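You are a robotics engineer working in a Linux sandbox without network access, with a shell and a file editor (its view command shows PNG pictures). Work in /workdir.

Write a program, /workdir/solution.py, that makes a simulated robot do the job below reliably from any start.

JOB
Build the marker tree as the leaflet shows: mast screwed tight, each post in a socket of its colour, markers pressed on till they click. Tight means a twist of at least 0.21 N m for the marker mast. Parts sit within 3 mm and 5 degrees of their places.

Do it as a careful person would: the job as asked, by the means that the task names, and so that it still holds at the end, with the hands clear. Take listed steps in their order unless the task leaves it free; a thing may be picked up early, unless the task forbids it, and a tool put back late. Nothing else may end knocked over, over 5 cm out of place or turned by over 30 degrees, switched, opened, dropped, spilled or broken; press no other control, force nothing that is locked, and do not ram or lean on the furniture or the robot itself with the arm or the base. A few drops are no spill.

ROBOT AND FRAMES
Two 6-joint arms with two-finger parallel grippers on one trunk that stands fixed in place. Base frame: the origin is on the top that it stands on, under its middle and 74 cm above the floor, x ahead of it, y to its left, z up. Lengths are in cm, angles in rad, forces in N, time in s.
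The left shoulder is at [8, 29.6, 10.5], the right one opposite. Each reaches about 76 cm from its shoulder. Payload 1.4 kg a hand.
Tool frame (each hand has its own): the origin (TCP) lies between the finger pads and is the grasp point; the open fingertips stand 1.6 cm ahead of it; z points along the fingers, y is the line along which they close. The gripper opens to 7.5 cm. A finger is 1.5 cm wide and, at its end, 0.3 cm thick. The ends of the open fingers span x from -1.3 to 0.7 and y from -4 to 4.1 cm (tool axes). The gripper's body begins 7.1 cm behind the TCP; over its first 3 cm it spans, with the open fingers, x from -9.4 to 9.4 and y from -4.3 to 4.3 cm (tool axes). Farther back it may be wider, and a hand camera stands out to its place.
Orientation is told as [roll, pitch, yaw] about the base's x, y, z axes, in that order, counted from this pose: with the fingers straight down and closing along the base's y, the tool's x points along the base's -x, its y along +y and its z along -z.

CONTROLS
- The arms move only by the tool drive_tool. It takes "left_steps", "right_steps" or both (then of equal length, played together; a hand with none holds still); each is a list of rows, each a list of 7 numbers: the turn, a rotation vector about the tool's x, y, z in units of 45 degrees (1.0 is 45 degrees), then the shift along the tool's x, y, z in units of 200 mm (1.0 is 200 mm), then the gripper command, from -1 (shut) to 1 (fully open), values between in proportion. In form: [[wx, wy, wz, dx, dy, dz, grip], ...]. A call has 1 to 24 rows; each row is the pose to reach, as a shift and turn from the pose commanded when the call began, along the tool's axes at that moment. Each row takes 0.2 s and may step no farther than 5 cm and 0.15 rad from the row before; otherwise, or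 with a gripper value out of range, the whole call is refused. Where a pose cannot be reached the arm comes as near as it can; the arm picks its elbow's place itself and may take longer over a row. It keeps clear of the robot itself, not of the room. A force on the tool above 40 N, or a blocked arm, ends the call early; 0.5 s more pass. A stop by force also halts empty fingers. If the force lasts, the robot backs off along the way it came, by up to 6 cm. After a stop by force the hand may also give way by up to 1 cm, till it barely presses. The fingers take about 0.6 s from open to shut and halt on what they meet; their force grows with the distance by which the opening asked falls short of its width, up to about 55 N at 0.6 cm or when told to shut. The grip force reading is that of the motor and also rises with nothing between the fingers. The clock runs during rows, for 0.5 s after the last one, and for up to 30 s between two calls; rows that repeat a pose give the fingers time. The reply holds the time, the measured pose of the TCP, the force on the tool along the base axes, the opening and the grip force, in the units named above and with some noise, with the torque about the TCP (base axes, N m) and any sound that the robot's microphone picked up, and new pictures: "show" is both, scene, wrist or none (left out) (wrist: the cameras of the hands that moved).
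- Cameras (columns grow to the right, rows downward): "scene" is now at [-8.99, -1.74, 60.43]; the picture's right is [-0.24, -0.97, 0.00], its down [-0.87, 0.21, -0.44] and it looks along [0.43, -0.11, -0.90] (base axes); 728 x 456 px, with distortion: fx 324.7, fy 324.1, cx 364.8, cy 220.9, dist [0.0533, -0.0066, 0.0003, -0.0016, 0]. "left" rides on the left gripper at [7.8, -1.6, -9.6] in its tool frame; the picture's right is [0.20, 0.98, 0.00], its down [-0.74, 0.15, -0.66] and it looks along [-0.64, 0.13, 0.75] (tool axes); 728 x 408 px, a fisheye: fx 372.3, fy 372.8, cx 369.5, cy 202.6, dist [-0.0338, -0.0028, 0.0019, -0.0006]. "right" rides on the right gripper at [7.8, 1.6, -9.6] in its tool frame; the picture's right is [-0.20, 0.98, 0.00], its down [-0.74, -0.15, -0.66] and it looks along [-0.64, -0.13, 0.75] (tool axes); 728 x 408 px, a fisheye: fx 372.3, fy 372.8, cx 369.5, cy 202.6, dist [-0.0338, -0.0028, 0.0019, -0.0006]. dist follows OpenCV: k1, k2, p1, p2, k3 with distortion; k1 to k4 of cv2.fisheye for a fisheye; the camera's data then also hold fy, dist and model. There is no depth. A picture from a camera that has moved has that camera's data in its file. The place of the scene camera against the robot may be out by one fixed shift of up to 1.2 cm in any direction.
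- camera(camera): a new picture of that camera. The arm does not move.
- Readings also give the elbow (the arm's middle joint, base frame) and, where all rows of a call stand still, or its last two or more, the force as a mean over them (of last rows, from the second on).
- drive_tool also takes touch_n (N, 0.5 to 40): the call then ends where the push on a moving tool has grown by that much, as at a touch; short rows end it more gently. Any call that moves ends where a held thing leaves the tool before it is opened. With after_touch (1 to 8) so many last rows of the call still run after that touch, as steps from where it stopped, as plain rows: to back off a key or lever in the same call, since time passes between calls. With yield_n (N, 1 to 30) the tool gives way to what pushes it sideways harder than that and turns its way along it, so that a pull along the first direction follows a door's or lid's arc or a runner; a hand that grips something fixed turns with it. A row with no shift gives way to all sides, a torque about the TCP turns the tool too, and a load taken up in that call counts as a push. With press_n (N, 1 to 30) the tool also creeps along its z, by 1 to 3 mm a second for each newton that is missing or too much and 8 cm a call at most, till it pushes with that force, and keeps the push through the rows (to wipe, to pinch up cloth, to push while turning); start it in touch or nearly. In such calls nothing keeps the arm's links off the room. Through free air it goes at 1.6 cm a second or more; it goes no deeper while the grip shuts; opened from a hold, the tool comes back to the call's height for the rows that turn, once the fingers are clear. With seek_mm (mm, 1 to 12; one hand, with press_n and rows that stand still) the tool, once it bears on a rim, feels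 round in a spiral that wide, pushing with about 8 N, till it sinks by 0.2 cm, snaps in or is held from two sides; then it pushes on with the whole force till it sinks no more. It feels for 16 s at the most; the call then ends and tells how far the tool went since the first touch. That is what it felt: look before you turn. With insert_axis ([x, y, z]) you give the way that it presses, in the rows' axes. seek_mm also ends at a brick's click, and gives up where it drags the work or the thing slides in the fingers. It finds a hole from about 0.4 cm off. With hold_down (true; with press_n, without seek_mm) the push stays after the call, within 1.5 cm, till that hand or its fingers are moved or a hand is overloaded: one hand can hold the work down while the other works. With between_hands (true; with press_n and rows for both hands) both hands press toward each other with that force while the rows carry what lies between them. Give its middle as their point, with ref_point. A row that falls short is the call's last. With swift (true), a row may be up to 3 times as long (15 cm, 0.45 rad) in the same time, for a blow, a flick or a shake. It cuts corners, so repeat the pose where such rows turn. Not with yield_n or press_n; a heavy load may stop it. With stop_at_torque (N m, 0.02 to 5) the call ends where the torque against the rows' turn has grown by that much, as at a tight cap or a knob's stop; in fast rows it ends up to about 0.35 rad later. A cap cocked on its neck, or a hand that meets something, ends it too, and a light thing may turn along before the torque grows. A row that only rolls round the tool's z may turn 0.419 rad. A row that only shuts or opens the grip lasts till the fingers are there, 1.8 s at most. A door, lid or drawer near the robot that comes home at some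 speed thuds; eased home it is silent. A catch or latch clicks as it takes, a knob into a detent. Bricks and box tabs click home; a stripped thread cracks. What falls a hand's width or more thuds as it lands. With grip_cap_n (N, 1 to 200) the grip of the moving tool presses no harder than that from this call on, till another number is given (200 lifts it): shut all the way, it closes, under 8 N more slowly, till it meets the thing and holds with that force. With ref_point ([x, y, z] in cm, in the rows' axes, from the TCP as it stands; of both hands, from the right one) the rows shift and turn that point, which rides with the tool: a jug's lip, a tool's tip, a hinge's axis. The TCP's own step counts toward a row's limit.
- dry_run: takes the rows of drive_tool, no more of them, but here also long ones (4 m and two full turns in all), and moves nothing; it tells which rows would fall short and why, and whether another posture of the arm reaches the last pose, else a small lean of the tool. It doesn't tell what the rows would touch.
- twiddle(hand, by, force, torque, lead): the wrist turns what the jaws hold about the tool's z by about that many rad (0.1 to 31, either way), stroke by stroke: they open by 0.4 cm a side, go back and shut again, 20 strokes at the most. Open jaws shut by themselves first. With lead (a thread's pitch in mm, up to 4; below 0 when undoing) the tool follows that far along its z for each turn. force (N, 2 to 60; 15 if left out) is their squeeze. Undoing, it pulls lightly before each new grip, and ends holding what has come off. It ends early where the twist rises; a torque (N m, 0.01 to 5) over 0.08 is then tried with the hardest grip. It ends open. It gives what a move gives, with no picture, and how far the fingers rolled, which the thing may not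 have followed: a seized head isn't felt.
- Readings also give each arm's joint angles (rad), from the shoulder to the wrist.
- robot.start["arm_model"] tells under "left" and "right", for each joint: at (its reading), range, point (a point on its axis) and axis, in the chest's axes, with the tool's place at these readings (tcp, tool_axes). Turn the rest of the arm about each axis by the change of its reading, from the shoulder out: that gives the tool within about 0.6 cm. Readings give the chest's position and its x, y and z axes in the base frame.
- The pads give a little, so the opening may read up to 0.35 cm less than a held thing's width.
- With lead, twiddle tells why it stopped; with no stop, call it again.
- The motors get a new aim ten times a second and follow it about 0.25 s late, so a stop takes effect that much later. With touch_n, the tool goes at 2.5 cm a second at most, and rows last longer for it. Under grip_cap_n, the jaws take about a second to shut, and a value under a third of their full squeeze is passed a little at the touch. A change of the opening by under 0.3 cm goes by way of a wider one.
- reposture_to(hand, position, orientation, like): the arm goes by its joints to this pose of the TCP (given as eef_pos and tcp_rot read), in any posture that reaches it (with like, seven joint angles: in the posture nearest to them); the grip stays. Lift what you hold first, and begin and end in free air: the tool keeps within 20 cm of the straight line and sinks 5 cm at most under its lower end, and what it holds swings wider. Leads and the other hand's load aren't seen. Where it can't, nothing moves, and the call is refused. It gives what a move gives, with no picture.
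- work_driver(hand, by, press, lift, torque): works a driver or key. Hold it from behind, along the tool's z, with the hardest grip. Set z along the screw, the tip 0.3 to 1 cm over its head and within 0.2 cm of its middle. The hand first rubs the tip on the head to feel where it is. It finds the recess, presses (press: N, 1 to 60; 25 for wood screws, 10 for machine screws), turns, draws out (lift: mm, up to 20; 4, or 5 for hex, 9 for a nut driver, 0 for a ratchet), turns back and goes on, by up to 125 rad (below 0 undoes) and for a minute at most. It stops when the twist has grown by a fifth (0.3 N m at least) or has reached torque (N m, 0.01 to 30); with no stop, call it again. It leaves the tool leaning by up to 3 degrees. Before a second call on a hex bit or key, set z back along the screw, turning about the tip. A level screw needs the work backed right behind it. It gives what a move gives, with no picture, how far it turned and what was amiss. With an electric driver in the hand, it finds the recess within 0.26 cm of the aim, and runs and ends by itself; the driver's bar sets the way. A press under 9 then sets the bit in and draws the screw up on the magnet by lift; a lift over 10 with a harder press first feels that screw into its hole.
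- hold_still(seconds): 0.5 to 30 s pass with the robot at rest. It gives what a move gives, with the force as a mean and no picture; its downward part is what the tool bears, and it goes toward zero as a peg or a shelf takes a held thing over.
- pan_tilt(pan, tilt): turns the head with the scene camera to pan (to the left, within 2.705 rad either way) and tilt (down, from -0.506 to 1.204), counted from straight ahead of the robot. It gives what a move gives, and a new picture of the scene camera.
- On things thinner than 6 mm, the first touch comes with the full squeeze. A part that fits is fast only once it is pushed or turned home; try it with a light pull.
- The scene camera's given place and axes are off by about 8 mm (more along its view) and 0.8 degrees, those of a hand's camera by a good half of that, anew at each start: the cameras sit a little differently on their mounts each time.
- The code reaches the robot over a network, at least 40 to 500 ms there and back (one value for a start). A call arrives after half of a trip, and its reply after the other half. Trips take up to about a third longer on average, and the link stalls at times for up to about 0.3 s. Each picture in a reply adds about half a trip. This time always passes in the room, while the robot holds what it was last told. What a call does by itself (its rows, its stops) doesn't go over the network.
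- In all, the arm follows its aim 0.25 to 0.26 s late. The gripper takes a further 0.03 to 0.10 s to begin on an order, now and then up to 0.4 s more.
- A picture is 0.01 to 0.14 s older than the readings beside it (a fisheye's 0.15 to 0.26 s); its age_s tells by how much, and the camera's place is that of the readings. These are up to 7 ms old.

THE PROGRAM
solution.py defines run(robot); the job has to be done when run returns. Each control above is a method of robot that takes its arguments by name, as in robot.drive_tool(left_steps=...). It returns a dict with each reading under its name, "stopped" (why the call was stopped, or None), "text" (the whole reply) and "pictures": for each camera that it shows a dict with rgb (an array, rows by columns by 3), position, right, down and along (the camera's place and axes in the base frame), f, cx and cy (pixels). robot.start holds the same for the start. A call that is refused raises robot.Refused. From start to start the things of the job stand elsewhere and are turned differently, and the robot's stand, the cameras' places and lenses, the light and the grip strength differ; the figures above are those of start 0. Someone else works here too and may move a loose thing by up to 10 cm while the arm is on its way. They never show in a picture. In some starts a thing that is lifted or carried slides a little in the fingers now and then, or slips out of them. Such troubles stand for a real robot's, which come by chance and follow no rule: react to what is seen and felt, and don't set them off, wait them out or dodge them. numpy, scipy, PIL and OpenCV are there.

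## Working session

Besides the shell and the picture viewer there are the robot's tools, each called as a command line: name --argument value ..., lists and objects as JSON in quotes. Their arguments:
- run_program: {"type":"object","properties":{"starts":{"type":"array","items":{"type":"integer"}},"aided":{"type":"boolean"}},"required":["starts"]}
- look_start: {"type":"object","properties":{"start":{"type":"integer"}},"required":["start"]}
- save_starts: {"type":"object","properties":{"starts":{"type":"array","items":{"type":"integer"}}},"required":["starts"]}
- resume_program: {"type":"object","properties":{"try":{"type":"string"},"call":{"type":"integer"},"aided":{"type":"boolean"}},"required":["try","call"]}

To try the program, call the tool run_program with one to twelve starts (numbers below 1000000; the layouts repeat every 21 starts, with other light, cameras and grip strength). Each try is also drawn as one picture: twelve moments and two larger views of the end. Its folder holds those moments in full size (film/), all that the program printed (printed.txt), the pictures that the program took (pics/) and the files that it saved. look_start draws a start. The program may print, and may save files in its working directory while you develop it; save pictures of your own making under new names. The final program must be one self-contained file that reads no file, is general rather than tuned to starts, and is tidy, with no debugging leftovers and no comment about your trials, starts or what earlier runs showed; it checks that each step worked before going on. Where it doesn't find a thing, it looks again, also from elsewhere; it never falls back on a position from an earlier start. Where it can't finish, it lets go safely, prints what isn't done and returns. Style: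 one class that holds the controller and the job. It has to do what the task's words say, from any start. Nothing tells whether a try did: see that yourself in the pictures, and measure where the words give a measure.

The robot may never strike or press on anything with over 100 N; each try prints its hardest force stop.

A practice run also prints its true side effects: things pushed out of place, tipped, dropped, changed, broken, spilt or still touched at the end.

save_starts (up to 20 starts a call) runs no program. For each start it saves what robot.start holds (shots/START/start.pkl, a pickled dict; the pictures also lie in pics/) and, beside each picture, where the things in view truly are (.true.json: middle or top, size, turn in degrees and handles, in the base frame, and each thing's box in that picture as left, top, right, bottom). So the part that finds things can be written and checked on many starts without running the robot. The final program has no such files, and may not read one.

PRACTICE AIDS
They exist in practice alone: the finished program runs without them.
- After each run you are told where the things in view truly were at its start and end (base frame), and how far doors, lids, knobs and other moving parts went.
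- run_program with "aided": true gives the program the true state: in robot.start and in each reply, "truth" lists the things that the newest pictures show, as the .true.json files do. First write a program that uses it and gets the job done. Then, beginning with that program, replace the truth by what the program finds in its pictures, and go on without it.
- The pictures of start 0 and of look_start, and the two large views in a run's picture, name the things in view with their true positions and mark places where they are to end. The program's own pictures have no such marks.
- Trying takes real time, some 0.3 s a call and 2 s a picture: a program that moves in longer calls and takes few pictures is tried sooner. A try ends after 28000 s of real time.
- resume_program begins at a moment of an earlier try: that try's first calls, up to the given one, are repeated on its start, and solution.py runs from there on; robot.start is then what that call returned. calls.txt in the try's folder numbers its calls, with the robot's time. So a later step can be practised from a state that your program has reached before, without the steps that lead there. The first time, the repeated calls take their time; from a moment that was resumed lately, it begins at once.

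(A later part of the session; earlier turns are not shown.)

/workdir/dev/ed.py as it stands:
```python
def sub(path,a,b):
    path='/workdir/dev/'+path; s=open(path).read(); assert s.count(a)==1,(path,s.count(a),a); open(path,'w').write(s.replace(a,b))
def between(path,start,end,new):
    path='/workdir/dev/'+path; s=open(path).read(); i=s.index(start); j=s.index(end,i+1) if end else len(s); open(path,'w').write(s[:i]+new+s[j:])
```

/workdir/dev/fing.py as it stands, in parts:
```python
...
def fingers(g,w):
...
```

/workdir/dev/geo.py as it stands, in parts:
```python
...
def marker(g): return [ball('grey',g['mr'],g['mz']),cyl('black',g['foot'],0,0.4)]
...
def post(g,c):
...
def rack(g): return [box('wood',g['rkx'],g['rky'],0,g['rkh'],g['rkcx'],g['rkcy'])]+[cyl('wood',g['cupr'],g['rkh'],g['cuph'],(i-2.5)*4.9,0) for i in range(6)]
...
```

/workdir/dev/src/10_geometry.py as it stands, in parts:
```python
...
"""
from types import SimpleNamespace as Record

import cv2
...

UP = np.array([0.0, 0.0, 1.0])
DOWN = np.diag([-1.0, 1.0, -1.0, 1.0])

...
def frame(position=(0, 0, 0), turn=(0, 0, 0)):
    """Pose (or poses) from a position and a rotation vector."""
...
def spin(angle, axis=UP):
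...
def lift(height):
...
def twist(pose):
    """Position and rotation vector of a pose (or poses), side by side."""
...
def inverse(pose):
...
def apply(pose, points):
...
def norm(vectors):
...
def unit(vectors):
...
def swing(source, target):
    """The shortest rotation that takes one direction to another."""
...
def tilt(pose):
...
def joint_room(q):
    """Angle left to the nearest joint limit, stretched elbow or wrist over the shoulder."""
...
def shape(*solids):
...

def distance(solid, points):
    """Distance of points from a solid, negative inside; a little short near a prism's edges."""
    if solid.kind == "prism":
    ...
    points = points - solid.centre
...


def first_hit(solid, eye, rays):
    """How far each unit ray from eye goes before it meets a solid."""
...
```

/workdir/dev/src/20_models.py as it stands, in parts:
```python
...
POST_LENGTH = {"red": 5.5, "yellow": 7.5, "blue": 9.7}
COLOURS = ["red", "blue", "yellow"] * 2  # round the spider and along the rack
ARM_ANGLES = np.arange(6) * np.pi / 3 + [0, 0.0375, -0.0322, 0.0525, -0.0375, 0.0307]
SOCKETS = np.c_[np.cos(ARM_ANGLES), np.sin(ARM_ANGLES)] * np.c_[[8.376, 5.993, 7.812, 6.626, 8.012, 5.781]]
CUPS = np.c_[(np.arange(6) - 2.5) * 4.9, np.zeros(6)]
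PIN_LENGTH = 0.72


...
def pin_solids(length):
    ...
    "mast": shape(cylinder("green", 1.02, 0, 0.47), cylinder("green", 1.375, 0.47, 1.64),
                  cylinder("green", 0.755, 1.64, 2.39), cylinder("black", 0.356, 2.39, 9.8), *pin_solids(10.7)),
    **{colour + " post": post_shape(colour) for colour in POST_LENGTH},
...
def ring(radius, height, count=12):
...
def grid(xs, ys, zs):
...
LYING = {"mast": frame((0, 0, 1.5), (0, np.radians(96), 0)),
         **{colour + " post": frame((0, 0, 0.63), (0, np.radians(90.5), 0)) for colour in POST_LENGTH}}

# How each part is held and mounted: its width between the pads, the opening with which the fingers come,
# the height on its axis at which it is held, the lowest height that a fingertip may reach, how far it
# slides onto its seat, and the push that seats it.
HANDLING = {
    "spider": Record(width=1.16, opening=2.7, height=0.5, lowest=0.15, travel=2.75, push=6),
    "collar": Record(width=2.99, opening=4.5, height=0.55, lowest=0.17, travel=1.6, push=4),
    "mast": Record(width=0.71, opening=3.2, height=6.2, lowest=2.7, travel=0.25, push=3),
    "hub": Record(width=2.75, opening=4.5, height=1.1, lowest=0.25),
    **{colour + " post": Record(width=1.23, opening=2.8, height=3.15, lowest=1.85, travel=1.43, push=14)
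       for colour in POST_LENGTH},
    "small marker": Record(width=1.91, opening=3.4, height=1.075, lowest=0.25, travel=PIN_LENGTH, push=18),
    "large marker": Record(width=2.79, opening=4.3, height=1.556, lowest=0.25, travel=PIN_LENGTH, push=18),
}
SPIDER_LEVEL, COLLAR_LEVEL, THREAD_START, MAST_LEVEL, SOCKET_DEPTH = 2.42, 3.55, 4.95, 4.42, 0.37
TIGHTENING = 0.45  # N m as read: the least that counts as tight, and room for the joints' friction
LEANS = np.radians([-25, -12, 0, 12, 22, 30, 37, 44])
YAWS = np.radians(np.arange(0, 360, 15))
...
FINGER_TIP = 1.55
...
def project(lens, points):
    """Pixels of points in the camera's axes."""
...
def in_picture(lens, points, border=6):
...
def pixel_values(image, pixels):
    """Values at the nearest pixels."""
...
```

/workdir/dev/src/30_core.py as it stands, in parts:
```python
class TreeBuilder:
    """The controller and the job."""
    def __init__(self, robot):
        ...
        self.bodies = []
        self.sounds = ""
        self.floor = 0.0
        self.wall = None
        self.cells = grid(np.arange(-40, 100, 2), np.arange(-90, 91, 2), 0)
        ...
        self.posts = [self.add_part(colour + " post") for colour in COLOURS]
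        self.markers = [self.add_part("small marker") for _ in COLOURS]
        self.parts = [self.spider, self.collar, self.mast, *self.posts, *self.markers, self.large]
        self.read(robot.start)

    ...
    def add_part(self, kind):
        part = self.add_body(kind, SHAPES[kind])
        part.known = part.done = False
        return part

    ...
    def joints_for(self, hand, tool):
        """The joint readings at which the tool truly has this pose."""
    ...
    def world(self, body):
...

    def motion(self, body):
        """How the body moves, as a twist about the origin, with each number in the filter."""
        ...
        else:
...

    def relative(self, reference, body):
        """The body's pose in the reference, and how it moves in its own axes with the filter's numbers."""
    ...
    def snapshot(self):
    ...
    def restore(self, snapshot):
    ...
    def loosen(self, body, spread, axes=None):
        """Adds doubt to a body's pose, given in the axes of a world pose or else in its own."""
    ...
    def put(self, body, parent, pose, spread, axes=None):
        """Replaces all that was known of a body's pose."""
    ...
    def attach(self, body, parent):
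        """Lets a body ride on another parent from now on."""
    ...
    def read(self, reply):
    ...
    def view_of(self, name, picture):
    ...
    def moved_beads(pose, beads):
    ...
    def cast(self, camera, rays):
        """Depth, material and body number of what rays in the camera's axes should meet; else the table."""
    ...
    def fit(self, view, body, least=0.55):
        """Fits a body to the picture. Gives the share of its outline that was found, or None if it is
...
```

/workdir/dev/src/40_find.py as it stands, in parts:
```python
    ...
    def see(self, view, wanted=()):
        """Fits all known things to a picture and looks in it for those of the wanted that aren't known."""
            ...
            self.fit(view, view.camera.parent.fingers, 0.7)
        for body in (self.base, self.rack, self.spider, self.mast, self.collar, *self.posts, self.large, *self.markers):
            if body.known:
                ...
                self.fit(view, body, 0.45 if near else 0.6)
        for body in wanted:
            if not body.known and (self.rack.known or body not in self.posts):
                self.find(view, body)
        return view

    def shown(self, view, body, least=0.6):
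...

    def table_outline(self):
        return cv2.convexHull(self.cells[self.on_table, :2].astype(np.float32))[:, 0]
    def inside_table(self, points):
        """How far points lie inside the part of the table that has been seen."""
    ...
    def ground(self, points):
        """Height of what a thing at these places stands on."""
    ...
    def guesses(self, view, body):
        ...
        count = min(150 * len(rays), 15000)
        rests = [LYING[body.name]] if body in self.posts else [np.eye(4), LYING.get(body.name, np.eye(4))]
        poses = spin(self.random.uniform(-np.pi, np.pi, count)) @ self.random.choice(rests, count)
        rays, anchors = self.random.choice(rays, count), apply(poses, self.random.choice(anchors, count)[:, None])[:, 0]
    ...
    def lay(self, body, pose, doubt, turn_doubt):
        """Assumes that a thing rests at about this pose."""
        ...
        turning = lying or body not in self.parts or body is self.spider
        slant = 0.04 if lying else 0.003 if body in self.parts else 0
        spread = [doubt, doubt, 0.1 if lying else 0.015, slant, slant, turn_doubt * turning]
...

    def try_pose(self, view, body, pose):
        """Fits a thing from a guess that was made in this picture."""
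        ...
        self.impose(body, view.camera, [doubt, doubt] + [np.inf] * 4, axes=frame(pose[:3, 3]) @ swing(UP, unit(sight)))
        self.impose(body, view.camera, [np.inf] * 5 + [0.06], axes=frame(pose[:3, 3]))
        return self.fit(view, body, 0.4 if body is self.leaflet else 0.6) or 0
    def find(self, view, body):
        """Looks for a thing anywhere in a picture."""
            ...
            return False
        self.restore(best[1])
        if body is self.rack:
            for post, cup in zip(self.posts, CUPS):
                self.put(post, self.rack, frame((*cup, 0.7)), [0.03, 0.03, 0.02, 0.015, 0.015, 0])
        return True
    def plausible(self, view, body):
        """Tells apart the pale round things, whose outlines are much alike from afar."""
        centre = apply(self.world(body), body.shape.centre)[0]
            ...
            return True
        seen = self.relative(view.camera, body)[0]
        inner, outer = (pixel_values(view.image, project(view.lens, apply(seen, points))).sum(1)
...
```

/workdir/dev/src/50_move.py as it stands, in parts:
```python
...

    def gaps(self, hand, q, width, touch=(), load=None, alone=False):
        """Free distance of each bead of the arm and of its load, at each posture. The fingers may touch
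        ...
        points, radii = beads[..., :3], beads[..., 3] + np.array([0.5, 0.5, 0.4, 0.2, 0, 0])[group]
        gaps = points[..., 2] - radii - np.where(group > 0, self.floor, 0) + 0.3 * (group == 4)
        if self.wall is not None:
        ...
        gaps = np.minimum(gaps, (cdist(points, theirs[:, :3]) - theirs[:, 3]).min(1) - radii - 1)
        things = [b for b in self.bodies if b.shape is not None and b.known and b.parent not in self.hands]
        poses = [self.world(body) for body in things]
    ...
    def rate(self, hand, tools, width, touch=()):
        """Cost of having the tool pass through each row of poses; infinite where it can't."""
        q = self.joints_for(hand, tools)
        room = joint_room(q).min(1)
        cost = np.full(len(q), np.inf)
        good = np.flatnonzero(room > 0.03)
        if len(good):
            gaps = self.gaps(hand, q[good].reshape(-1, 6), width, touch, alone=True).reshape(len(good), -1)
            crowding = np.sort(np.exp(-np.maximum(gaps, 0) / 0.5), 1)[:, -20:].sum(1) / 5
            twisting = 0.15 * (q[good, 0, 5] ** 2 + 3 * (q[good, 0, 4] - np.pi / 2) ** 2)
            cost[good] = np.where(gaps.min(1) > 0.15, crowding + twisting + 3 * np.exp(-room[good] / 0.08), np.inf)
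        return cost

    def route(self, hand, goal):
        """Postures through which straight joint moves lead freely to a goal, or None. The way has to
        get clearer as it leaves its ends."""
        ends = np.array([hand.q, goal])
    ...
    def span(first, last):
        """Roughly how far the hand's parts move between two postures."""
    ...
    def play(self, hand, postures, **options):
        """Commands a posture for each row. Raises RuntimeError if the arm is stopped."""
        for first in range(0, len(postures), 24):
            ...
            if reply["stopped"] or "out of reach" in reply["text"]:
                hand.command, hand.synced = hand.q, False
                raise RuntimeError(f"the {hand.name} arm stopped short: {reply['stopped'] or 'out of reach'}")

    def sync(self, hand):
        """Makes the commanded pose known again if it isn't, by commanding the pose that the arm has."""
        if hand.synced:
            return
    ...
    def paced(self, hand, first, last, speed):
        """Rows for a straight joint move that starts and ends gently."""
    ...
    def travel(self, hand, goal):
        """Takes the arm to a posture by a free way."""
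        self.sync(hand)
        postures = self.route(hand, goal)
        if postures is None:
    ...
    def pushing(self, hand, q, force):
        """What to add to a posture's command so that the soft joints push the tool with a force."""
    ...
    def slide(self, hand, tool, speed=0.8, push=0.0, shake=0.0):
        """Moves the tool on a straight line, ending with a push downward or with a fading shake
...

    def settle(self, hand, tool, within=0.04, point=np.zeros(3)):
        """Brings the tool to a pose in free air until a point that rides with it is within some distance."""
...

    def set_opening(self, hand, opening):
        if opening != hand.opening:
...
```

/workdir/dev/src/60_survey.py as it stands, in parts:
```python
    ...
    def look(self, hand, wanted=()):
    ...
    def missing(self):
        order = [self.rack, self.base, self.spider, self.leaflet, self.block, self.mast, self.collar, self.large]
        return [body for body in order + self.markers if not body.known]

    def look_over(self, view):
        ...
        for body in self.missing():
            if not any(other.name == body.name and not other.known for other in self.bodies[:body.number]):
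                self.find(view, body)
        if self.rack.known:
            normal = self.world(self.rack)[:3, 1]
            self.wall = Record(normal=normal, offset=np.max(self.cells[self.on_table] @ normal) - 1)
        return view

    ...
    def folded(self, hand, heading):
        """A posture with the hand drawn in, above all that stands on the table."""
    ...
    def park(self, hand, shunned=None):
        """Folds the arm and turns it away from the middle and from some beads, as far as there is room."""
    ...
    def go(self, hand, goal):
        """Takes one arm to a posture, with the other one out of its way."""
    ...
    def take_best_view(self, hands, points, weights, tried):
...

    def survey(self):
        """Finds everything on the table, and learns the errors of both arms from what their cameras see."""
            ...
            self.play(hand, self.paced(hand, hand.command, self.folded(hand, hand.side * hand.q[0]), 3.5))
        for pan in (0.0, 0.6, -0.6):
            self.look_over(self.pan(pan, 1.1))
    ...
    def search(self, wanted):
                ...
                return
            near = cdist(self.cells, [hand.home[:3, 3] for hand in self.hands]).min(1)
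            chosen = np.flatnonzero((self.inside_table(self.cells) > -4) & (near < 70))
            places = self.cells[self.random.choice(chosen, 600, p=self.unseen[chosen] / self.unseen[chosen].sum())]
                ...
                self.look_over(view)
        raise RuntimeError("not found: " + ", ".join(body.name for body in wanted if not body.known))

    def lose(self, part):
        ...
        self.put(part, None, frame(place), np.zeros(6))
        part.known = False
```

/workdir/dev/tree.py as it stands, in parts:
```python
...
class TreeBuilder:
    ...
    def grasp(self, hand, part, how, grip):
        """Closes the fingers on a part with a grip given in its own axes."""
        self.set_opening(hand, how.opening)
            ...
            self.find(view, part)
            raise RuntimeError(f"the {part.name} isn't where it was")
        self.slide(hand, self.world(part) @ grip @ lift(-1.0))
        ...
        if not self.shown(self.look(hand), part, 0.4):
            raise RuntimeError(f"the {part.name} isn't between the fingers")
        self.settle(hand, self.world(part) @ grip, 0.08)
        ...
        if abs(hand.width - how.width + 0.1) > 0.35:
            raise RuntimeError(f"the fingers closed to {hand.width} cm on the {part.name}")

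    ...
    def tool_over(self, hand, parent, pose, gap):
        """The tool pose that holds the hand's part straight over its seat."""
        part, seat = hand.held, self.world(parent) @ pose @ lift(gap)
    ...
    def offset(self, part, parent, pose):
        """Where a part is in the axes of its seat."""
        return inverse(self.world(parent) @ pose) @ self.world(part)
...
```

View /workdir/dev/a.png

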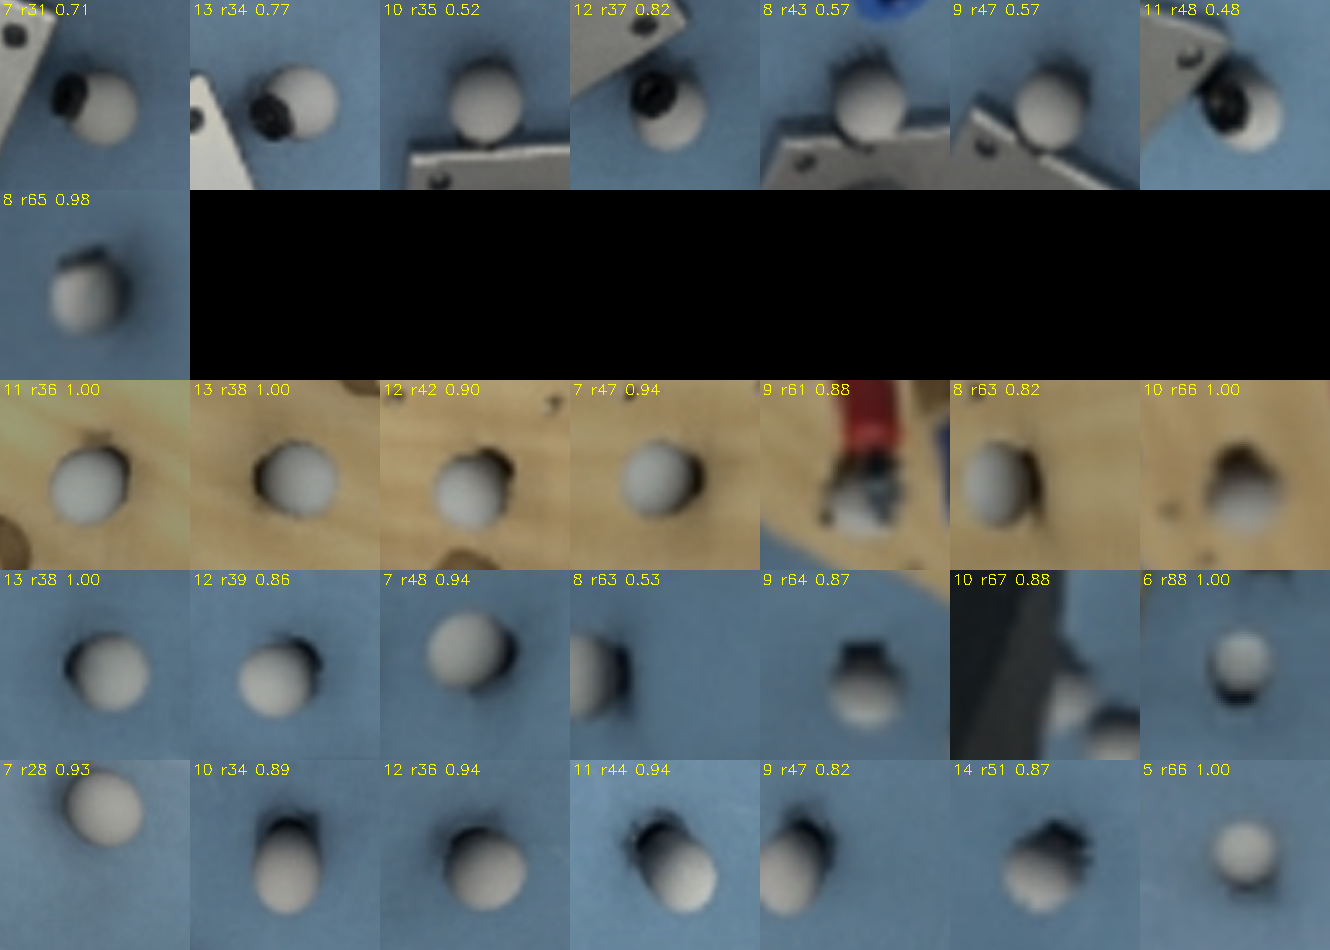

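```bash
cd /workdir/dev; rm -rf src_bak; cp -r src src_bak; cat > src/70_job.py <<'EOF'

    # ------------------------------------------------------------ choosing grips

    def grips(self, part, how, leans, rolls=0.0, yaws=YAWS):
        """Tool poses in the part's axes, by way of holding and by turn about its axis."""
        ways = lift(how.height) @ spin(rolls + 0 * leans, AHEAD) @ spin(-leans, LEFT) @ DOWN
        if part is self.spider:
            arms = spin(ARM_ANGLES)[:, None] @ frame((3.5, 0, 0), [(0, 0, 0), (0, 0, np.pi)])
            grips = (arms.reshape(-1, 4, 4) @ ways[:, None]).reshape(-1, 1, 4, 4)
        else:
            grips = spin(yaws) @ ways[:, None]
        pose = self.world(part)
        if part in self.markers and tilt(pose) > 0.5:
            return grips @ frame((-0.05, 0, -1.05))
        shallow = how.height - how.lowest < 0.6 or tilt(pose) > 0.5
        aside = np.clip(0.2 + 0.8 * (pose @ grips)[..., 2, 0], -0.25, 0.3) if shallow else np.full(grips.shape[:2], 0.2)
        grips = grips @ frame(aside[..., None] * AHEAD)
        tips = grid((-0.53, 0.64), np.array([-1, 1]) * (how.opening / 2 + 0.28), FINGER_TIP)
        depths = [(level - apply(tools, tips)[..., 2].min(-1)) / np.maximum(-tools[..., 2, 2], 0.3)
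                  for tools, level in ((grips, how.lowest), (pose @ grips, self.ground(pose[:3, 3]) + 0.15))]
        return grips @ lift(-np.clip(np.maximum(*depths), 0.2, 1.3))

    def lifted(self, part, tools):
        """Where the tool goes first once it holds a part."""
        return lift(2.2) @ tools if part is self.spider or part in self.posts else tools @ lift(-2.2)

    def rate_picks(self, hand, part, tools):
        steps = [tools, tools @ lift(-2.2), tools @ lift(-HOVER), self.lifted(part, tools)]
        return self.rate(hand, np.stack(steps, -3), HANDLING[part.name].opening, [part])

    def rate_places(self, hand, part, tools, rise):
        steps = [tools, lift(rise / 2) @ tools, lift(rise) @ tools, tools @ lift(-3)]
        known, part.known = part.known, False
        cost = self.rate(hand, np.stack(steps, -3), HANDLING[part.name].opening)
        part.known = known
        return cost

    def plan(self, part, direct, thorough=False):
        """The cheapest cost, hand and grip: either to take a part directly to its seat, or just to pick
        it up and stand it somewhere else."""
        how, draw = HANDLING[part.name], self.random.uniform
        leans, rolls, yaws = LEANS, 0.0, YAWS
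        if thorough:
            leans, yaws = np.linspace(-1.15, 1.15, 46) + draw(-0.03, 0.03), np.linspace(-np.pi, np.pi, 73)[1:]
            rolls = draw(-0.25, 0.25, len(leans)) * (part in self.markers)
        if part in self.markers and tilt(self.world(part)) > 0.5:
            leans = np.linspace(-np.pi, np.pi, 240 if thorough else 90)
            rolls = draw(-0.35, 0.35, len(leans)) * thorough
        if direct and part is self.mast:
            leans, rolls = np.zeros(1), 0.0
        grips = self.grips(part, how, leans, rolls, yaws)
        awkward = np.repeat(((leans - 0.15) / 0.45) ** 2 + 10 * np.square(rolls), len(grips) // len(leans))
        best = Record(cost=np.inf, direct=direct)
        for hand in self.hands:
            picks = self.rate_picks(hand, part, self.world(part) @ grips)
            costs = picks.min(1) + awkward
            usable = np.isfinite(costs)
            if direct and usable.any():
                tools = self.seat_of(part) @ grips[usable]
                costs[usable] += self.rate_places(hand, part, tools, how.travel + 1.8).min(1)
            way = costs.argmin()
            if costs[way] < best.cost:
                best = Record(cost=costs[way], direct=direct, hand=hand, grip=grips[way, picks[way].argmin()])
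        return best

    def best_plan(self, part, direct=True):
        """A direct plan if there is a fair one; a marker that lies on its side is always stood up first."""
        direct = direct and not (part in self.markers and tilt(self.world(part)) > 0.5)
        plans = []
        for thorough in (False, True):
            plans += [self.plan(part, choice, thorough) for choice in {direct, False}]
            best = min(plans, key=lambda plan: plan.cost + 7 * (direct and not plan.direct))
            if best.cost < 7 and best.direct == direct:
                break
        if not np.isfinite(best.cost):
            raise RuntimeError(f"no way to grasp the {part.name}")
        return best

    # ------------------------------------------------------------ picking up and putting down

    def approach(self, hand, part, how, grip):
        """Brings the open fingers near a part and makes sure that it is there."""
        self.set_opening(hand, how.opening)
        self.go(hand, self.joints_for(hand, self.world(part) @ grip @ lift(-HOVER)))
        axis = self.world(part)[:3, 2]
        if part.parent is None:
            self.loosen(part, [0.1, 0.1, 0, 0, 0, 0], frame(self.world(part)[:3, 3]))
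        view = self.look(hand)
        if not self.shown(view, part, 0.5):
            if part.parent is not part.home:
                self.decoys.append(self.middle(part))
                self.lose(part)
                self.find(view, part)
            raise RuntimeError(f"the {part.name} isn't where it was")
        if self.world(part)[:3, 2] @ axis < 0.95:
            raise RuntimeError(f"the {part.name} lies otherwise than it seemed")

    def grasp(self, hand, part, how, grip):
        """Closes the fingers on a part with a grip given in its own axes."""
        self.approach(hand, part, how, grip)
        axis = self.world(part)[:3, 2]
        self.slide(hand, self.world(part) @ grip @ lift(-1.2))
        self.settle(hand, self.world(part) @ grip @ lift(-0.5), 0.15)
        if not self.shown(self.look(hand), part, 0.4) or self.world(part)[:3, 2] @ axis < 0.95:
            raise RuntimeError(f"the {part.name} isn't between the fingers")
        self.settle(hand, self.world(part) @ grip, 0.09)
        self.set_opening(hand, 0)
        if not self.clasps(hand, how):
            raise RuntimeError(f"the fingers closed to {hand.width} cm on the {part.name}")

    @staticmethod
    def clasps(hand, how):
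        return abs(hand.width - how.width + 0.1) < 0.35

    def pick(self, part, plan):
        hand = plan.hand
        self.grasp(hand, part, HANDLING[part.name], plan.grip)
        self.attach(part, hand)
        hand.held, hand.tries = part, 0 if plan.direct else INSERT_TRIES
        self.loosen(part, [0.04, 0.15, 0.02, 0.01, 0.01, 0.03 * (part is self.spider)], self.world(hand))
        self.slide(hand, self.lifted(part, self.world(hand)), 0.5)
        self.check_load(hand)

    def check_load(self, hand):
        """Looks at the held part, which may have slid in the fingers."""
        part, view = hand.held, self.picture(hand.name)
        if not self.clasps(hand, HANDLING[part.name]):
            raise RuntimeError(f"the {part.name} has left the fingers")
        pads = self.world(hand) @ lift(0.7)
        before, beads = self.snapshot(), apply(part.pose, part.shape.beads[:, :3])
        self.loosen(part, [0.3, 0.02, 0.3, 0.01, 0.1, 0.01], pads)
        self.fit(view, part, 0.45)
        if norm(apply(part.pose, part.shape.beads[:, :3]) - beads).max() < 0.15:
            self.restore(before)
        self.loosen(part, [0.02, 0.01, 0.02, 0.002, 0.005, 0.002], pads)
        if not self.shown(self.see(view), part, 0.45):
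            raise RuntimeError(f"the {part.name} can't be made out in the fingers")

    def let_go(self, hand):
        part, hand.held = hand.held, None
        self.set_opening(hand, HANDLING[part.name].opening)
        self.slide(hand, self.world(hand) @ lift(-3))

    def free_spots(self, hand, part):
        """Clear places on the table, the handiest first."""
        spots = self.cells[self.on_table & (self.inside_table(self.cells) > 10)]
        room = np.min([distance(solid, apply(inverse(self.world(body)), spots + UP))
                       for body in self.obstacles() for solid in body.shape.solids], 0)
        centre = self.world(self.base)[:3, 3]
        room = np.minimum(room, norm(spots - centre) - 11) - (part.shape.radius if part is self.spider else 1.5)
        nearer = min(self.hands, key=lambda arm: norm(arm.home[:3, 3] - centre))
        strain = sum(np.maximum(abs(norm(spots - arm.home[:3, 3]) - 32) - 7, 0) for arm in (hand, nearer))
        cost = strain / 4 + np.maximum(9 - room, 0) + norm(spots - self.middle(part)) / 30
        chosen = []
        for spot in spots[np.argsort(cost)][np.sort(cost) < 14]:
            if all(norm(spot - other) > 5 for other in chosen):
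                chosen.append(spot)
        return chosen[:15]

    def put_down(self, hand):
        """Stands the held part where it can be taken to its seat from. A marker that can't be stood up
        at once is laid down, turned as far as can be."""
        part, best = hand.held, (np.inf, None)
        slants = np.array([0, 0.15, -0.15, 1.25, -1.25, 1.5, -1.5, 1.8, -1.8] if part in self.markers else [0])
        upright = inverse(part.pose)[:3, :3]
        tools = spin(YAWS)[:, None] @ block_diag(upright, 1) @ spin(slants, LEFT)
        poses = tools @ part.pose
        tools = frame(np.concatenate([-poses[..., :2, 3], -underside(part.shape, poses)[..., None]], -1)) @ tools
        for spot in self.free_spots(hand, part):
            costs = self.rate_places(hand, part, frame(spot) @ tools, 2) + 8 * abs(slants)
            if costs.min() > best[0] or not np.isfinite(costs.min()):
                continue
            tool, before = frame(spot) @ tools.reshape(-1, 4, 4)[costs.argmin()], self.snapshot()
            self.put(part, None, self.rest_of(part, tool @ part.pose), np.zeros(6))
            onward = min(self.plan(part, tilt(part.pose) < 0.5).cost, 30)
            self.restore(before)
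            best = min(best, (costs.min() + onward, tool), key=lambda pair: pair[0])
            if best[0] < 4:
                break
        if best[1] is None:
            raise RuntimeError(f"no place to put the {part.name} down")
        self.go(hand, self.joints_for(hand, lift(2) @ best[1]))
        self.settle(hand, lift(0.6) @ best[1], 0.3)
        self.slide(hand, best[1], 0.15, push=3.5)
        pose = self.rest_of(part, self.world(part))
        self.lose(part)
        self.lay(part, pose, 0.3, 0.1)
        self.let_go(hand)
        self.look(hand)

    def rest_of(self, part, pose):
        """The pose in which a part that is let go at this one comes to rest."""
        if tilt(pose) > 0.5:
            rest = spin(np.arctan2(pose[1, 2], pose[0, 2])) @ spin(tilt(pose), LEFT)
        else:
            rest = spin(np.arctan2(pose[1, 0], pose[0, 0]))
        place = (apply(pose, part.shape.centre) - apply(rest, part.shape.centre))[0] * [1, 1, 0]
        return frame(place + (self.ground(place) - underside(part.shape, rest)) * UP) @ rest

    # ------------------------------------------------------------ mounting

    def seat_of(self, part):
        return self.world(part.home) @ part.seat

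    def offset(self, part):
        """Where a part is in the axes of its seat."""
        return inverse(self.seat_of(part)) @ self.world(part)

    def tool_over(self, hand, gap):
        """The tool pose that holds the hand's part straight over its seat."""
        part, seat = hand.held, self.seat_of(hand.held) @ lift(gap)
        if part is not self.spider:
            now = self.world(part)
            seat[:3, :3] = (swing(now[:3, 2], seat[:3, 2]) @ now)[:3, :3]
        return seat @ inverse(part.pose)

    def carry(self, hand):
        """Takes the held part over its seat; False if it can't be mounted as it is held."""
        part = hand.held
        rise = HANDLING[part.name].travel + 1.8
        turns = spin(np.zeros(1) if part is self.spider else np.arange(72) * np.pi / 36)
        tools = self.seat_of(part) @ turns @ inverse(part.pose)
        cost = self.rate_places(hand, part, tools, rise)
        if cost.min() > 25:
            return False
        self.go(hand, self.joints_for(hand, lift(rise) @ tools[cost.argmin()]))
        return True

    def line_up(self, hand, gap):
        part = hand.held
        for _ in range(4):
            self.settle(hand, self.tool_over(hand, gap), 0.06, part.pose[:3, 3])
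            self.check_load(hand)
            offset = self.offset(part)
            if norm(offset[:2, 3]) < 0.08 and tilt(offset) < 0.02:
                break

    def insert(self, hand):
        """Pushes the held part onto its seat. Raises RuntimeError unless it is seen or heard to go home."""
        part, how = hand.held, HANDLING[hand.held.name]
        self.check_load(hand)
        self.sounds = ""
        for attempt in range(3):
            self.line_up(hand, how.travel + 0.35)
            aside = frame(self.random.normal(size=3) * [0.05, 0.05, 0] * min(attempt, 1))
            self.slide(hand, aside @ self.tool_over(hand, how.travel - 0.3), 0.12, shake=0.006)
            sunk = self.offset(part)[2, 3] < how.travel - 0.15
            if not sunk:
                self.slide(hand, aside @ self.tool_over(hand, how.travel), 0.12, push=min(how.push, 4), shake=0.012)
                sunk = self.offset(part)[2, 3] < how.travel - 0.15
            if sunk or part is self.mast:
                self.slide(hand, self.tool_over(hand, 0), 0.25, push=how.push / 2)
                self.slide(hand, self.tool_over(hand, 0), 0.25, push=how.push)
                if self.gone_home(hand):
                    return
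            self.slide(hand, self.tool_over(hand, how.travel + 0.8), 0.25)
        raise RuntimeError(f"the {part.name} doesn't go onto its seat")

    def gone_home(self, hand):
        part = hand.held
        if part in self.markers:
            return "snap" in self.sounds or "click" in self.sounds
        self.check_load(hand)
        offset = self.offset(part)
        return offset[2, 3] < 0.25 and norm(offset[:2, 3]) < 0.25

    def hand_over(self, hand, spread):
        """From now on the held part rides on its seat."""
        part = hand.held
        self.put(part, part.home, part.seat, spread)
        return part

    def mount(self, part):
        """Takes a part to its seat from wherever it is, by way of the table if one grip won't do."""
        for _ in range(8):
            if part.parent is part.home:
                break
            if not part.known:
                self.search([part])
            if part.parent not in self.hands:
                self.pick(part, self.best_plan(part))
            hand = part.parent
            hand.tries += 1
            if hand.tries > INSERT_TRIES or not self.carry(hand):
                self.put_down(hand)
                continue
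            self.insert(hand)
            if part is self.mast:
                self.screw(hand)
                continue
            self.slide(hand, self.world(hand), 0.2)
            self.put(part, part.home, part.seat, [0.04, 0.04, 0.15, 0.012, 0.012, 0.01 * (part is self.spider)])
            self.let_go(hand)
        else:
            raise RuntimeError(f"the {part.name} can't be brought to its seat")
        self.confirm(part)

    def confirm(self, part):
        """Makes sure by sight that a part sits on its seat."""
        hand, tried = min(self.hands, key=lambda arm: norm(self.world(arm)[:3, 3] - self.middle(part))), []
        view, scores = self.picture(hand.name), []
        for _ in range(4):
            if view is not None:
                scores.append(self.see(view).scores.get(part.number, 0))
                if scores[-1] > 0.55:
                    return
            view = self.take_best_view(self.hands, self.middle(part)[None], np.ones(1), tried)
        if max(scores) < 0.4:
            self.lose(part)
            raise RuntimeError(f"the {part.name} isn't on its seat")

    # ------------------------------------------------------------ screwing the mast

    def around_mast(self, grip, yaws):
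        return self.world(self.base) @ lift(self.mast.pose[2, 3]) @ spin(yaws) @ grip

    def turn(self, hand, grip, first, last, push=0.0, step=0.14, **options):
        """Turns the tool about the mast from one yaw of a grip to another."""
        self.sync(hand)
        yaws = np.linspace(first, last, int(abs(last - first) / step) + 2)[1:]
        postures = self.joints_for(hand, self.around_mast(grip, yaws))
        return self.play(hand, [q + self.pushing(hand, q, -push * UP) for q in postures], **options)

    def sweep(self, hand, grip, opening):
        """The highest and the lowest yaw to which a grip can be turned about the mast from yaw zero."""
        ends = []
        for way in (1, -1):
            yaws = way * np.arange(0, 4.5, 0.05)
            costs = self.rate(hand, self.around_mast(grip, yaws)[:, None], opening, [self.mast])
            ends.append(yaws[max(np.argmax(np.r_[costs[1:] > 12, True]) - 1, 0)])
        return ends

    def screw(self, hand):
        """Spins the held mast down its stud, stroke by stroke, until it is snug."""
        mast, how = self.mast, HANDLING["mast"]
        grip = inverse(self.seat_of(mast)) @ self.tool_over(hand, 0)
        self.put(mast, self.base, mast.seat, [0.03, 0.03, 0.1, 0.01, 0.01, 0])
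        hand.held = None
        first, last = self.sweep(hand, grip, 2.2)
        self.turn(hand, grip, 0, first, push=2)
        turned = 0
        while turned < 2.5 * THREAD_TURNS and first - last > 1:
            free = self.turn(hand, grip, first, last, push=3, stop_at_torque=0.15)
            yaw = twist(inverse(self.around_mast(np.eye(4), 0)) @ self.world(hand) @ inverse(grip))[5]
            yaw = last if free else last - 0.5 + (yaw - last + 0.5) % (2 * np.pi)
            turned += max(first - yaw, 1)
            self.set_opening(hand, 2.2)
            self.loosen(mast, [0.01, 0.01, 0.08, 0.005, 0.005, 0])
            self.look(hand)
            left = mast.pose[2, 3] - MAST_LEVEL
            if left < 0.15 and (not free or turned > 1.4 * THREAD_TURNS):
                break
            self.turn(hand, grip, yaw, first)
            self.set_opening(hand, 0)
            if not self.clasps(hand, how) or left > 0.42 and turned > 0.6 * THREAD_TURNS:
                self.attach(mast, hand)
                hand.held = mast
                raise RuntimeError("the mast's thread doesn't catch")
        self.set_opening(hand, how.opening)
        self.slide(hand, self.world(hand) @ lift(-3))

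    def tighten(self):
        """Turns the mast by its hub, with as many grips as it takes, until the twist is high enough."""
        mast, how = self.mast, HANDLING["hub"]
        grips = self.grips(mast, how, np.radians([-30, -24, -18, 18, 26]))
        tools = self.world(mast) @ grips
        steps = np.stack([tools @ lift(-HOVER), tools @ lift(-2.2), *(np.roll(tools, n, 1) for n in range(6))], 2)
        for attempt in range(10):
            costs = np.array([[self.rate(hand, steps[:, :, :count], how.opening, [mast]) + 8 - count
                               for count in (8, 6, 4)] for hand in self.hands]).min(1)
            if not np.isfinite(costs.min()):
                raise RuntimeError("no room to grasp the mast's hub")
            arm, way, yaw = np.unravel_index(costs.argmin(), costs.shape)
            hand = self.hands[arm]
            self.grasp(hand, mast, how, grips[way, yaw])
            torque = self.wrench(hand, inverse(lift(mast.pose[2, 3])) @ mast.pose @ grips[way, yaw], how.opening)
            self.set_opening(hand, how.opening)
            self.slide(hand, self.world(hand) @ lift(-3))
            if torque > max(TIGHTENING - 0.04 * attempt, TIGHT + 0.08):
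                return
        raise RuntimeError("the mast doesn't get tight")

    def wrench(self, hand, grip, opening):
        """Turns the grasped hub in small steps as far as there is room; gives the twist that was reached."""
        torques, reached = [0, 0], 0
        for yaw in np.arange(0, max(self.sweep(hand, grip, opening)[1], -1.8), -0.06):
            self.turn(hand, grip, yaw, yaw - 0.06, step=0.02)
            torques.append(hand.torque[2])
            reached = max(reached, np.median(torques[-3:]))
            if reached > TIGHTENING:
                break
        self.slide(hand, self.world(hand))
        return reached

    # ------------------------------------------------------------ the job

    def assign_seats(self):
        """Gives each part its seat, and lists the parts in the leaflet's order, the low ones of a kind first."""
        along = (inverse(self.world(self.base)) @ self.world(self.rack))[:2, 0]
        key = spin(np.round(np.arctan2(along[1], along[0]) / (np.pi / 2)) * np.pi / 2)
        length = {post.number: POST_LENGTH[colour] for post, colour in zip(self.posts, COLOURS)}
        posts = sorted(self.posts, key=lambda post: length[post.number])
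        small = sorted(self.small, key=lambda marker: norm(self.middle(marker) - self.middle(self.base)))
        seats = [(self.spider, self.base, lift(SPIDER_LEVEL) @ key), (self.collar, self.base, lift(COLLAR_LEVEL)),
                 (self.mast, self.base, lift(THREAD_START)), (self.large, self.mast, lift(MAST_LENGTH - PIN_LENGTH))]
        seats += [(post, self.spider, frame((*socket, SOCKET_DEPTH))) for post, socket in zip(self.posts, SOCKETS)]
        seats += [(marker, post, lift(length[post.number] - PIN_LENGTH)) for marker, post in zip(small, posts)]
        for part, home, seat in seats:
            part.home, part.seat = home, seat
        self.parts = [self.spider, self.collar, self.mast, *posts, *small, self.large]

    def in_the_way(self, part):
        """Whether a loose part would hinder the spider, or be hard to grasp beside the growing tree."""
        if part.parent is not None or norm((self.middle(part) - self.middle(self.base))[:2]) > 18:
            return False
        before, cost = self.snapshot(), self.plan(part, False).cost
        for earlier in self.parts[:self.parts.index(part)]:
            self.put(earlier, earlier.home, earlier.seat, np.zeros(6))
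        spider, own = (self.moved_beads(self.world(body), body.shape.beads) for body in (self.spider, part))
        under = np.min(cdist(spider[:, :2], own[:, :2]) - spider[:, 3:] - own[:, 3]) < 0.8
        hard = self.plan(part, False).cost > cost + 2.5
        self.restore(before)
        return under or hard

    def clear_away(self, part):
        if not part.known:
            self.search([part])
        if part.parent is None and self.in_the_way(part):
            self.pick(part, self.best_plan(part, direct=False))
        if part.parent in self.hands:
            self.put_down(part.parent)

    def recover(self):
        """After a hitch: takes note of a part that has left the fingers, and backs the last hand off."""
        hand, posture = self.aim
        self.barred.append((hand, posture))
        part = hand.held
        if part is not None and not self.clasps(hand, HANDLING[part.name]):
            self.lose(part)
            hand.held = None
        if hand.held is None and hand.opening == 0:
            self.set_opening(hand, min(hand.width + 1.8, 7.5))
        tool = self.world(hand)
        if tool[2, 3] < 17:
            self.slide(hand, tool @ lift(-2.5) if hand.held is None else lift(2.5) @ tool, 0.4)

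    def persist(self, step, *arguments):
        """Tries a step again and again, each time from the state that the last try left."""
        self.barred = []
        for tries_left in range(TRIES, -1, -1):
            try:
                return step(*arguments)
            except RuntimeError:
                with suppress(RuntimeError):
                    self.recover()
                if not tries_left:
                    raise

    def withdraw(self):
        """Puts down whatever is still held and takes both hands away from the tree."""
        for hand in self.hands:
            with suppress(RuntimeError):
                if hand.held is not None:
                    self.put_down(hand)
            with suppress(RuntimeError):
                self.set_opening(hand, max(hand.opening, 3.5))
                self.park(hand)

    def build(self):
        done = []
        try:
            self.wake()
            self.persist(self.survey)
            self.assign_seats()
            for part in self.parts[1:]:
                with suppress(RuntimeError):
                    self.persist(self.clear_away, part)
            for part in self.parts:
                self.persist(self.mount, part)
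                if part is self.mast:
                    self.persist(self.tighten)
                done.append(part)
            print("The marker tree is built.")
        except RuntimeError as error:
            print(f"Stopped: {error}. Not done:", ", ".join(part.name for part in self.parts if part not in done))
        self.withdraw()


def run(robot):
    TreeBuilder(robot).build()
EOF
python - <<'EOF'
from ed import *
sub('src/70_job.py','''    def hand_over(self, hand, spread):
        """From now on the held part rides on its seat."""
        part = hand.held
        self.put(part, part.home, part.seat, spread)
        return part

''','')
g='src/10_geometry.py'
sub(g,'from types import SimpleNamespace as Record\n','from contextlib import suppress\nfrom types import SimpleNamespace as Record\n')
sub(g,'UP = np.array([0.0, 0.0, 1.0])\n','AHEAD, LEFT, UP = np.eye(3)\n')
sub(g,'def distance(solid, points):','''def underside(form, poses):
    """Height of a shape's lowest point at a pose (or poses)."""
    lows = []
    for solid in form.solids:
        if solid.kind == "prism":
            lows.append(apply(poses, np.vstack([solid.low, solid.high]))[..., 2].min(-1))
            continue
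        steep = np.minimum(abs(poses[..., 2, 2]), 1)
        down = solid.radius if solid.kind == "ball" else solid.half * steep + solid.radius * np.sqrt(1 - steep ** 2)
        lows.append(apply(poses, solid.centre)[..., 0, 2] - down)
    return np.min(lows, 0)


def distance(solid, points):''')
m='src/20_models.py'
sub(m,'PIN_LENGTH = 0.72\n','MAST_LENGTH, PIN_LENGTH = 10.7, 0.72\n')
sub(m,'*pin_solids(10.7))','*pin_solids(MAST_LENGTH))')
sub(m,'''for colour in POST_LENGTH}}

# How each''','''for colour in POST_LENGTH}}
MARKER_RESTS = np.array([np.eye(4)] + [spin(heading) @ spin(slant, LEFT) for slant in np.radians(np.arange(68, 180, 12))
                                       for heading in np.arange(0, 2 * np.pi, 0.22 / np.sin(slant))])

# How each''')
sub(m,'travel=1.43, push=14','travel=1.43, push=12')
sub(m,'lowest=0.25, travel=PIN_LENGTH, push=18),\n    "large','lowest=0.25, travel=PIN_LENGTH, push=8),\n    "large')
sub(m,'travel=PIN_LENGTH, push=18','travel=PIN_LENGTH, push=8')
sub(m,'''4.42, 0.37
TIGHTENING = 0.45  # N m as read: the least that counts as tight, and room for the joints' friction
''','''4.42, 0.4
THREAD_TURNS = 26  # rad from the thread's start until the mast is snug
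TIGHT, TIGHTENING = 0.21, 0.42  # N m: what the job asks, and the reading that leaves room for the joints' friction
HOVER = 4.5
TRIES, INSERT_TRIES = 12, 3
''')
c='src/30_core.py'
sub(c,'''        self.sounds = ""
        self.floor''','''        self.sounds = ""
        self.barred, self.decoys = [], []
        self.floor''')
sub(c,'''        self.markers = [self.add_part("small marker") for _ in COLOURS]
        self.parts = [self.spider, self.collar, self.mast, *self.posts, *self.markers, self.large]
''','''        self.small = [self.add_part("small marker") for _ in COLOURS]
        self.markers = [self.large, *self.small]
        self.parts = [self.spider, self.collar, self.mast, *self.posts, *self.small, self.large]
        self.aim = self.hands[0], self.hands[0].q
''')
sub(c,'        part.known = part.done = False\n','        part.known, part.fallen, part.foot = False, False, np.zeros(len(MARKER_RESTS))\n')
sub(c,'    def motion(self, body):','''    def middle(self, body):
        return apply(self.world(body), body.shape.centre)[0]

    def motion(self, body):''')
f='src/40_find.py'
between(f,'        for body in (self.base, self.rack, self.spider, self.mast','        for body in wanted:','''        for body in (self.base, self.rack, self.spider, self.mast, self.collar, *self.posts, *self.markers):
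            if body.known:
                near = norm(self.relative(view.camera, body)[0][:3, 3]) < 16
                self.fit(view, body, 0.45 if near else 0.6)
                if body in self.markers and body.parent is None and self.shown(view, body, 0.45 if near else 0.6):
                    self.note_foot(view, body)
''')
sub(f,'    def table_outline(self):','''    def note_foot(self, view, marker):
        """Adds up the evidence for each way that a marker's black foot may point, and follows the best."""
        globe, foot = marker.shape.solids
        camera, centre = self.world(view.camera), apply(self.world(marker), globe.centre)[0]
        eye, across = camera[:3, 3] - centre, np.linspace(-1.5, 1.5, 25) * globe.radius
        rays = unit(apply(swing(UP, unit(eye)), grid(across, across, 0)) - eye)
        seen = rays @ camera[:3, :3]
        _, material, owner = self.cast(view.camera, seen)
        clear = in_picture(view.lens, seen, 1) & ((material == 0) | np.isin(owner, [marker.number, self.rack.number]))
        if clear.sum() < 200:
            return
        brightness = pixel_values(view.image, project(view.lens, seen)).mean(1)
        dark = np.clip((0.45 - brightness / np.percentile(brightness[clear], 70)) / 0.15, -1, 1) * clear
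        behind = first_hit(globe, eye + globe.centre, rays)
        areas = [first_hit(foot, eye @ rest[:3, :3] + globe.centre, rays @ rest[:3, :3]) < behind for rest in MARKER_RESTS]
        marker.foot = marker.foot + np.array(areas) @ dark * min(1, 25 / norm(eye)) ** 2
        best = np.argmax(marker.foot + 8 * (np.arange(len(MARKER_RESTS)) == 0))
        if MARKER_RESTS[best][:3, 2] @ self.world(marker)[:3, 2] < 0.93:
            pose = frame(centre) @ MARKER_RESTS[best] @ frame(-globe.centre)
            self.try_pose(view, marker, self.rest_of(marker, pose))

    def table_outline(self):''')
sub(f,'''        rests = [LYING[body.name]] if body in self.posts else [np.eye(4), LYING.get(body.name, np.eye(4))]
''','''        rests = [np.eye(4), LYING.get(body.name, np.eye(4)) if body.fallen else np.eye(4)]
''')
between(f,'        slant = 0.04 if lying','    def try_pose','''        slant = (0.12 if body in self.markers else 0.04) if lying else 0.003 if body in self.parts else 0
        middle = apply(pose, body.shape.centre)[0] if lying else pose[:3, 3]
        by_board = body in self.parts and self.ground(middle + ring(1.5, 0)).any()
        spread = [doubt, doubt, 0.25 if by_board else 0.1 if lying else 0.015, slant, slant, turn_doubt * turning]
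        self.put(body, None, pose, spread, frame(middle))

''')
sub(f,'''[np.inf] * 5 + [0.06], axes''','''[np.inf] * 5 + [0.12 if body in self.markers else 0.06], axes''')
sub(f,'''        self.restore(best[1])
        if body is self.rack:''','''        self.restore(best[1])
        if body in self.markers:
            self.note_foot(view, body)
        if body is self.rack:''')
between(f,'        """Tells apart the pale round','        seen = self.relative(view.camera, body)[0]','''        """Rules out things that are found in another one or where a closer look has found nothing twice,
        and tells apart the pale round things, whose outlines are much alike from afar."""
        centre = self.middle(body)
        for other in self.parts:
            if other.known and other is not body and other.name == body.name and self.shown(view, other):
                if norm(self.middle(other) - centre) < 1.2:
                    return False
        if sum(norm(decoy - centre) < 2.5 for decoy in self.decoys) > 1:
            return False
        if body is self.block:
            return self.rack.known and norm(centre - self.middle(self.rack)) > 20
        if body not in (self.collar, *self.markers):
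            along = apply(self.relative(view.camera, body)[0], body.shape.beads[:, :3])
            return tilt(body.pose) < 0.5 or np.mean(self.cast(view.camera, unit(along))[2] == body.number) > 0.7
''')
v='src/50_move.py'
sub(v,'    def gaps(self, hand, q','''    def obstacles(self):
        return [body for body in self.bodies if body.shape is not None and body.known and body.parent not in self.hands]

    def gaps(self, hand, q''')
sub(v,'[b for b in self.bodies if b.shape is not None and b.known and b.parent not in self.hands]','self.obstacles()')
sub(v,'+ 0.3 * (group == 4)','+ 0.15 * (group == 4)')
between(v,'        """Cost of having the tool','    def route','''        """Cost of having the tool pass through each row of poses; infinite where it can't."""
        q = self.joints_for(hand, tools.reshape(-1, *tools.shape[-3:]))
        room = joint_room(q).min(1)
        cost = np.full(len(q), np.inf)
        usable = np.flatnonzero(room > 0.03)
        for rows in np.array_split(usable, 1 + len(usable) // 200) if len(usable) else ():
            gaps = self.gaps(hand, q[rows].reshape(-1, 6), width, touch, alone=True).reshape(len(rows), -1)
            crowding = np.sort(np.exp(-np.maximum(gaps, 0) / 0.5), 1)[:, -20:].sum(1) / 5
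            crowding += 60 * np.maximum(0.15 - gaps.min(1), 0)
            twisting = 0.15 * (q[rows, 0, 5] ** 2 + 3 * (q[rows, 0, 4] - np.pi / 2) ** 2)
            failed = sum(4 * np.exp(-self.span(q[rows, 0], posture) ** 2 / 150) for arm, posture in self.barred if arm is hand)
            cost[rows] = np.where(gaps.min(1) > -0.3, crowding + twisting + failed + 3 * np.exp(-room[rows] / 0.08), np.inf)
        return cost.reshape(tools.shape[:-3])

''')
sub(v,'''        """Commands a posture for each row. Raises RuntimeError if the arm is stopped."""''','''        """Commands a posture for each row. Gives False if a torque that was asked for stops the arm,
        and raises RuntimeError if anything else does."""''')
sub(v,'''                hand.command, hand.synced = hand.q, False
                raise RuntimeError(f"the {hand.name} arm stopped short: {reply['stopped'] or 'out of reach'}")
''','''                hand.command, hand.synced = hand.q, False
                if options and "torque" in str(reply["stopped"]):
                    return False
                raise RuntimeError(f"the {hand.name} arm stopped short: {reply['stopped'] or 'out of reach'}")
        return True
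''')
sub(v,'''        self.sync(hand)
        postures = self.route(hand, goal)''','''        self.aim = hand, goal
        self.sync(hand)
        postures = self.route(hand, goal)''')
between(v,'    def settle(','    def set_opening','''    def settle(self, hand, tool, within, point=np.zeros(3)):
        """Brings the tool to a pose in free air until a point that rides with it is within some distance."""
        for attempt in range(4):
            self.slide(hand, tool, shake=0.008)
            if norm((apply(self.world(hand), point) - apply(tool, point))[0] * [1, 1, 0.4]) < within:
                break
            hand.trim = hand.trim + np.clip(self.joints_for(hand, tool) - hand.q, -0.02, 0.02) / (attempt + 2)

''')
s='src/60_survey.py'
sub(s,'self.mast, self.collar, self.large]\n        return [body for body in order + self.markers if not body.known]','self.mast, self.collar, *self.markers]\n        return [body for body in order + [post for post in self.posts if post.fallen] if not body.known]')
sub(s,'''            if not any(other.name == body.name and not other.known for other in self.bodies[:body.number]):
                self.find(view, body)
''','''            if not any(other.name == body.name and not other.known for other in self.bodies[:body.number]):
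                if self.find(view, body) and body in (self.rack, self.block):
                    for part in self.parts:
                        if part.known and part.parent is None and self.ground(self.middle(part)) > self.world(part)[2, 3] + 0.3:
                            self.try_pose(view, part, self.rest_of(part, part.pose))
''')
between(s,'    def survey(self):','        for pan in (0.0','''    def wake(self):
        """Takes in the first pictures and lifts both hands."""
        for name, picture in self.robot.start["pictures"].items():
            view = self.view_of(name, picture)
            if name != "scene":
                self.see(view)
        for hand in self.hands:
            with suppress(RuntimeError):
                self.sync(hand)
                self.play(hand, self.paced(hand, hand.command, self.folded(hand, hand.side * hand.q[0]), 3.5))

    def survey(self):
        """Finds everything on the table, and learns the errors of both arms from what their cameras see."""
''')
sub(s,'''                return
            near = cdist''','''                return
            for body in wanted:
                body.fallen |= attempt > 8
            near = cdist''')
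sub(s,'''        raise RuntimeError("not found: "''','''        self.decoys = []
        raise RuntimeError("not found: "''')
sub(s,'''        part.known = False
''','''        part.known, part.fallen, part.foot = False, True, np.zeros(len(MARKER_RESTS))
''') if '        part.known = False\n' in open(s).read() else print('?')
EOF
tail -5 src/60_survey.py; grep -h "TEXT" ../runs/013_start1/trace.txt | cut -c1-250
```

```text
        """Gives up a part's place; it is then looked for near that place first."""
        place = self.world(part)[:3, 3]
        self.unseen = 0.003 + np.exp(-(norm((self.cells - place)[:, :2]) / 14) ** 2)
        self.put(part, None, frame(place), np.zeros(6))
        part.known, part.fallen, part.foot = False, True, np.zeros(len(MARKER_RESTS))
[175 534s] TEXT drive_tool stopped in row 7 (right hand): the torque grew by the amount asked; the commanded pose is now the measured one ['stopped in row 7 (right hand): the torque grew by the amount asked; the commanded pose is now the measured one
```

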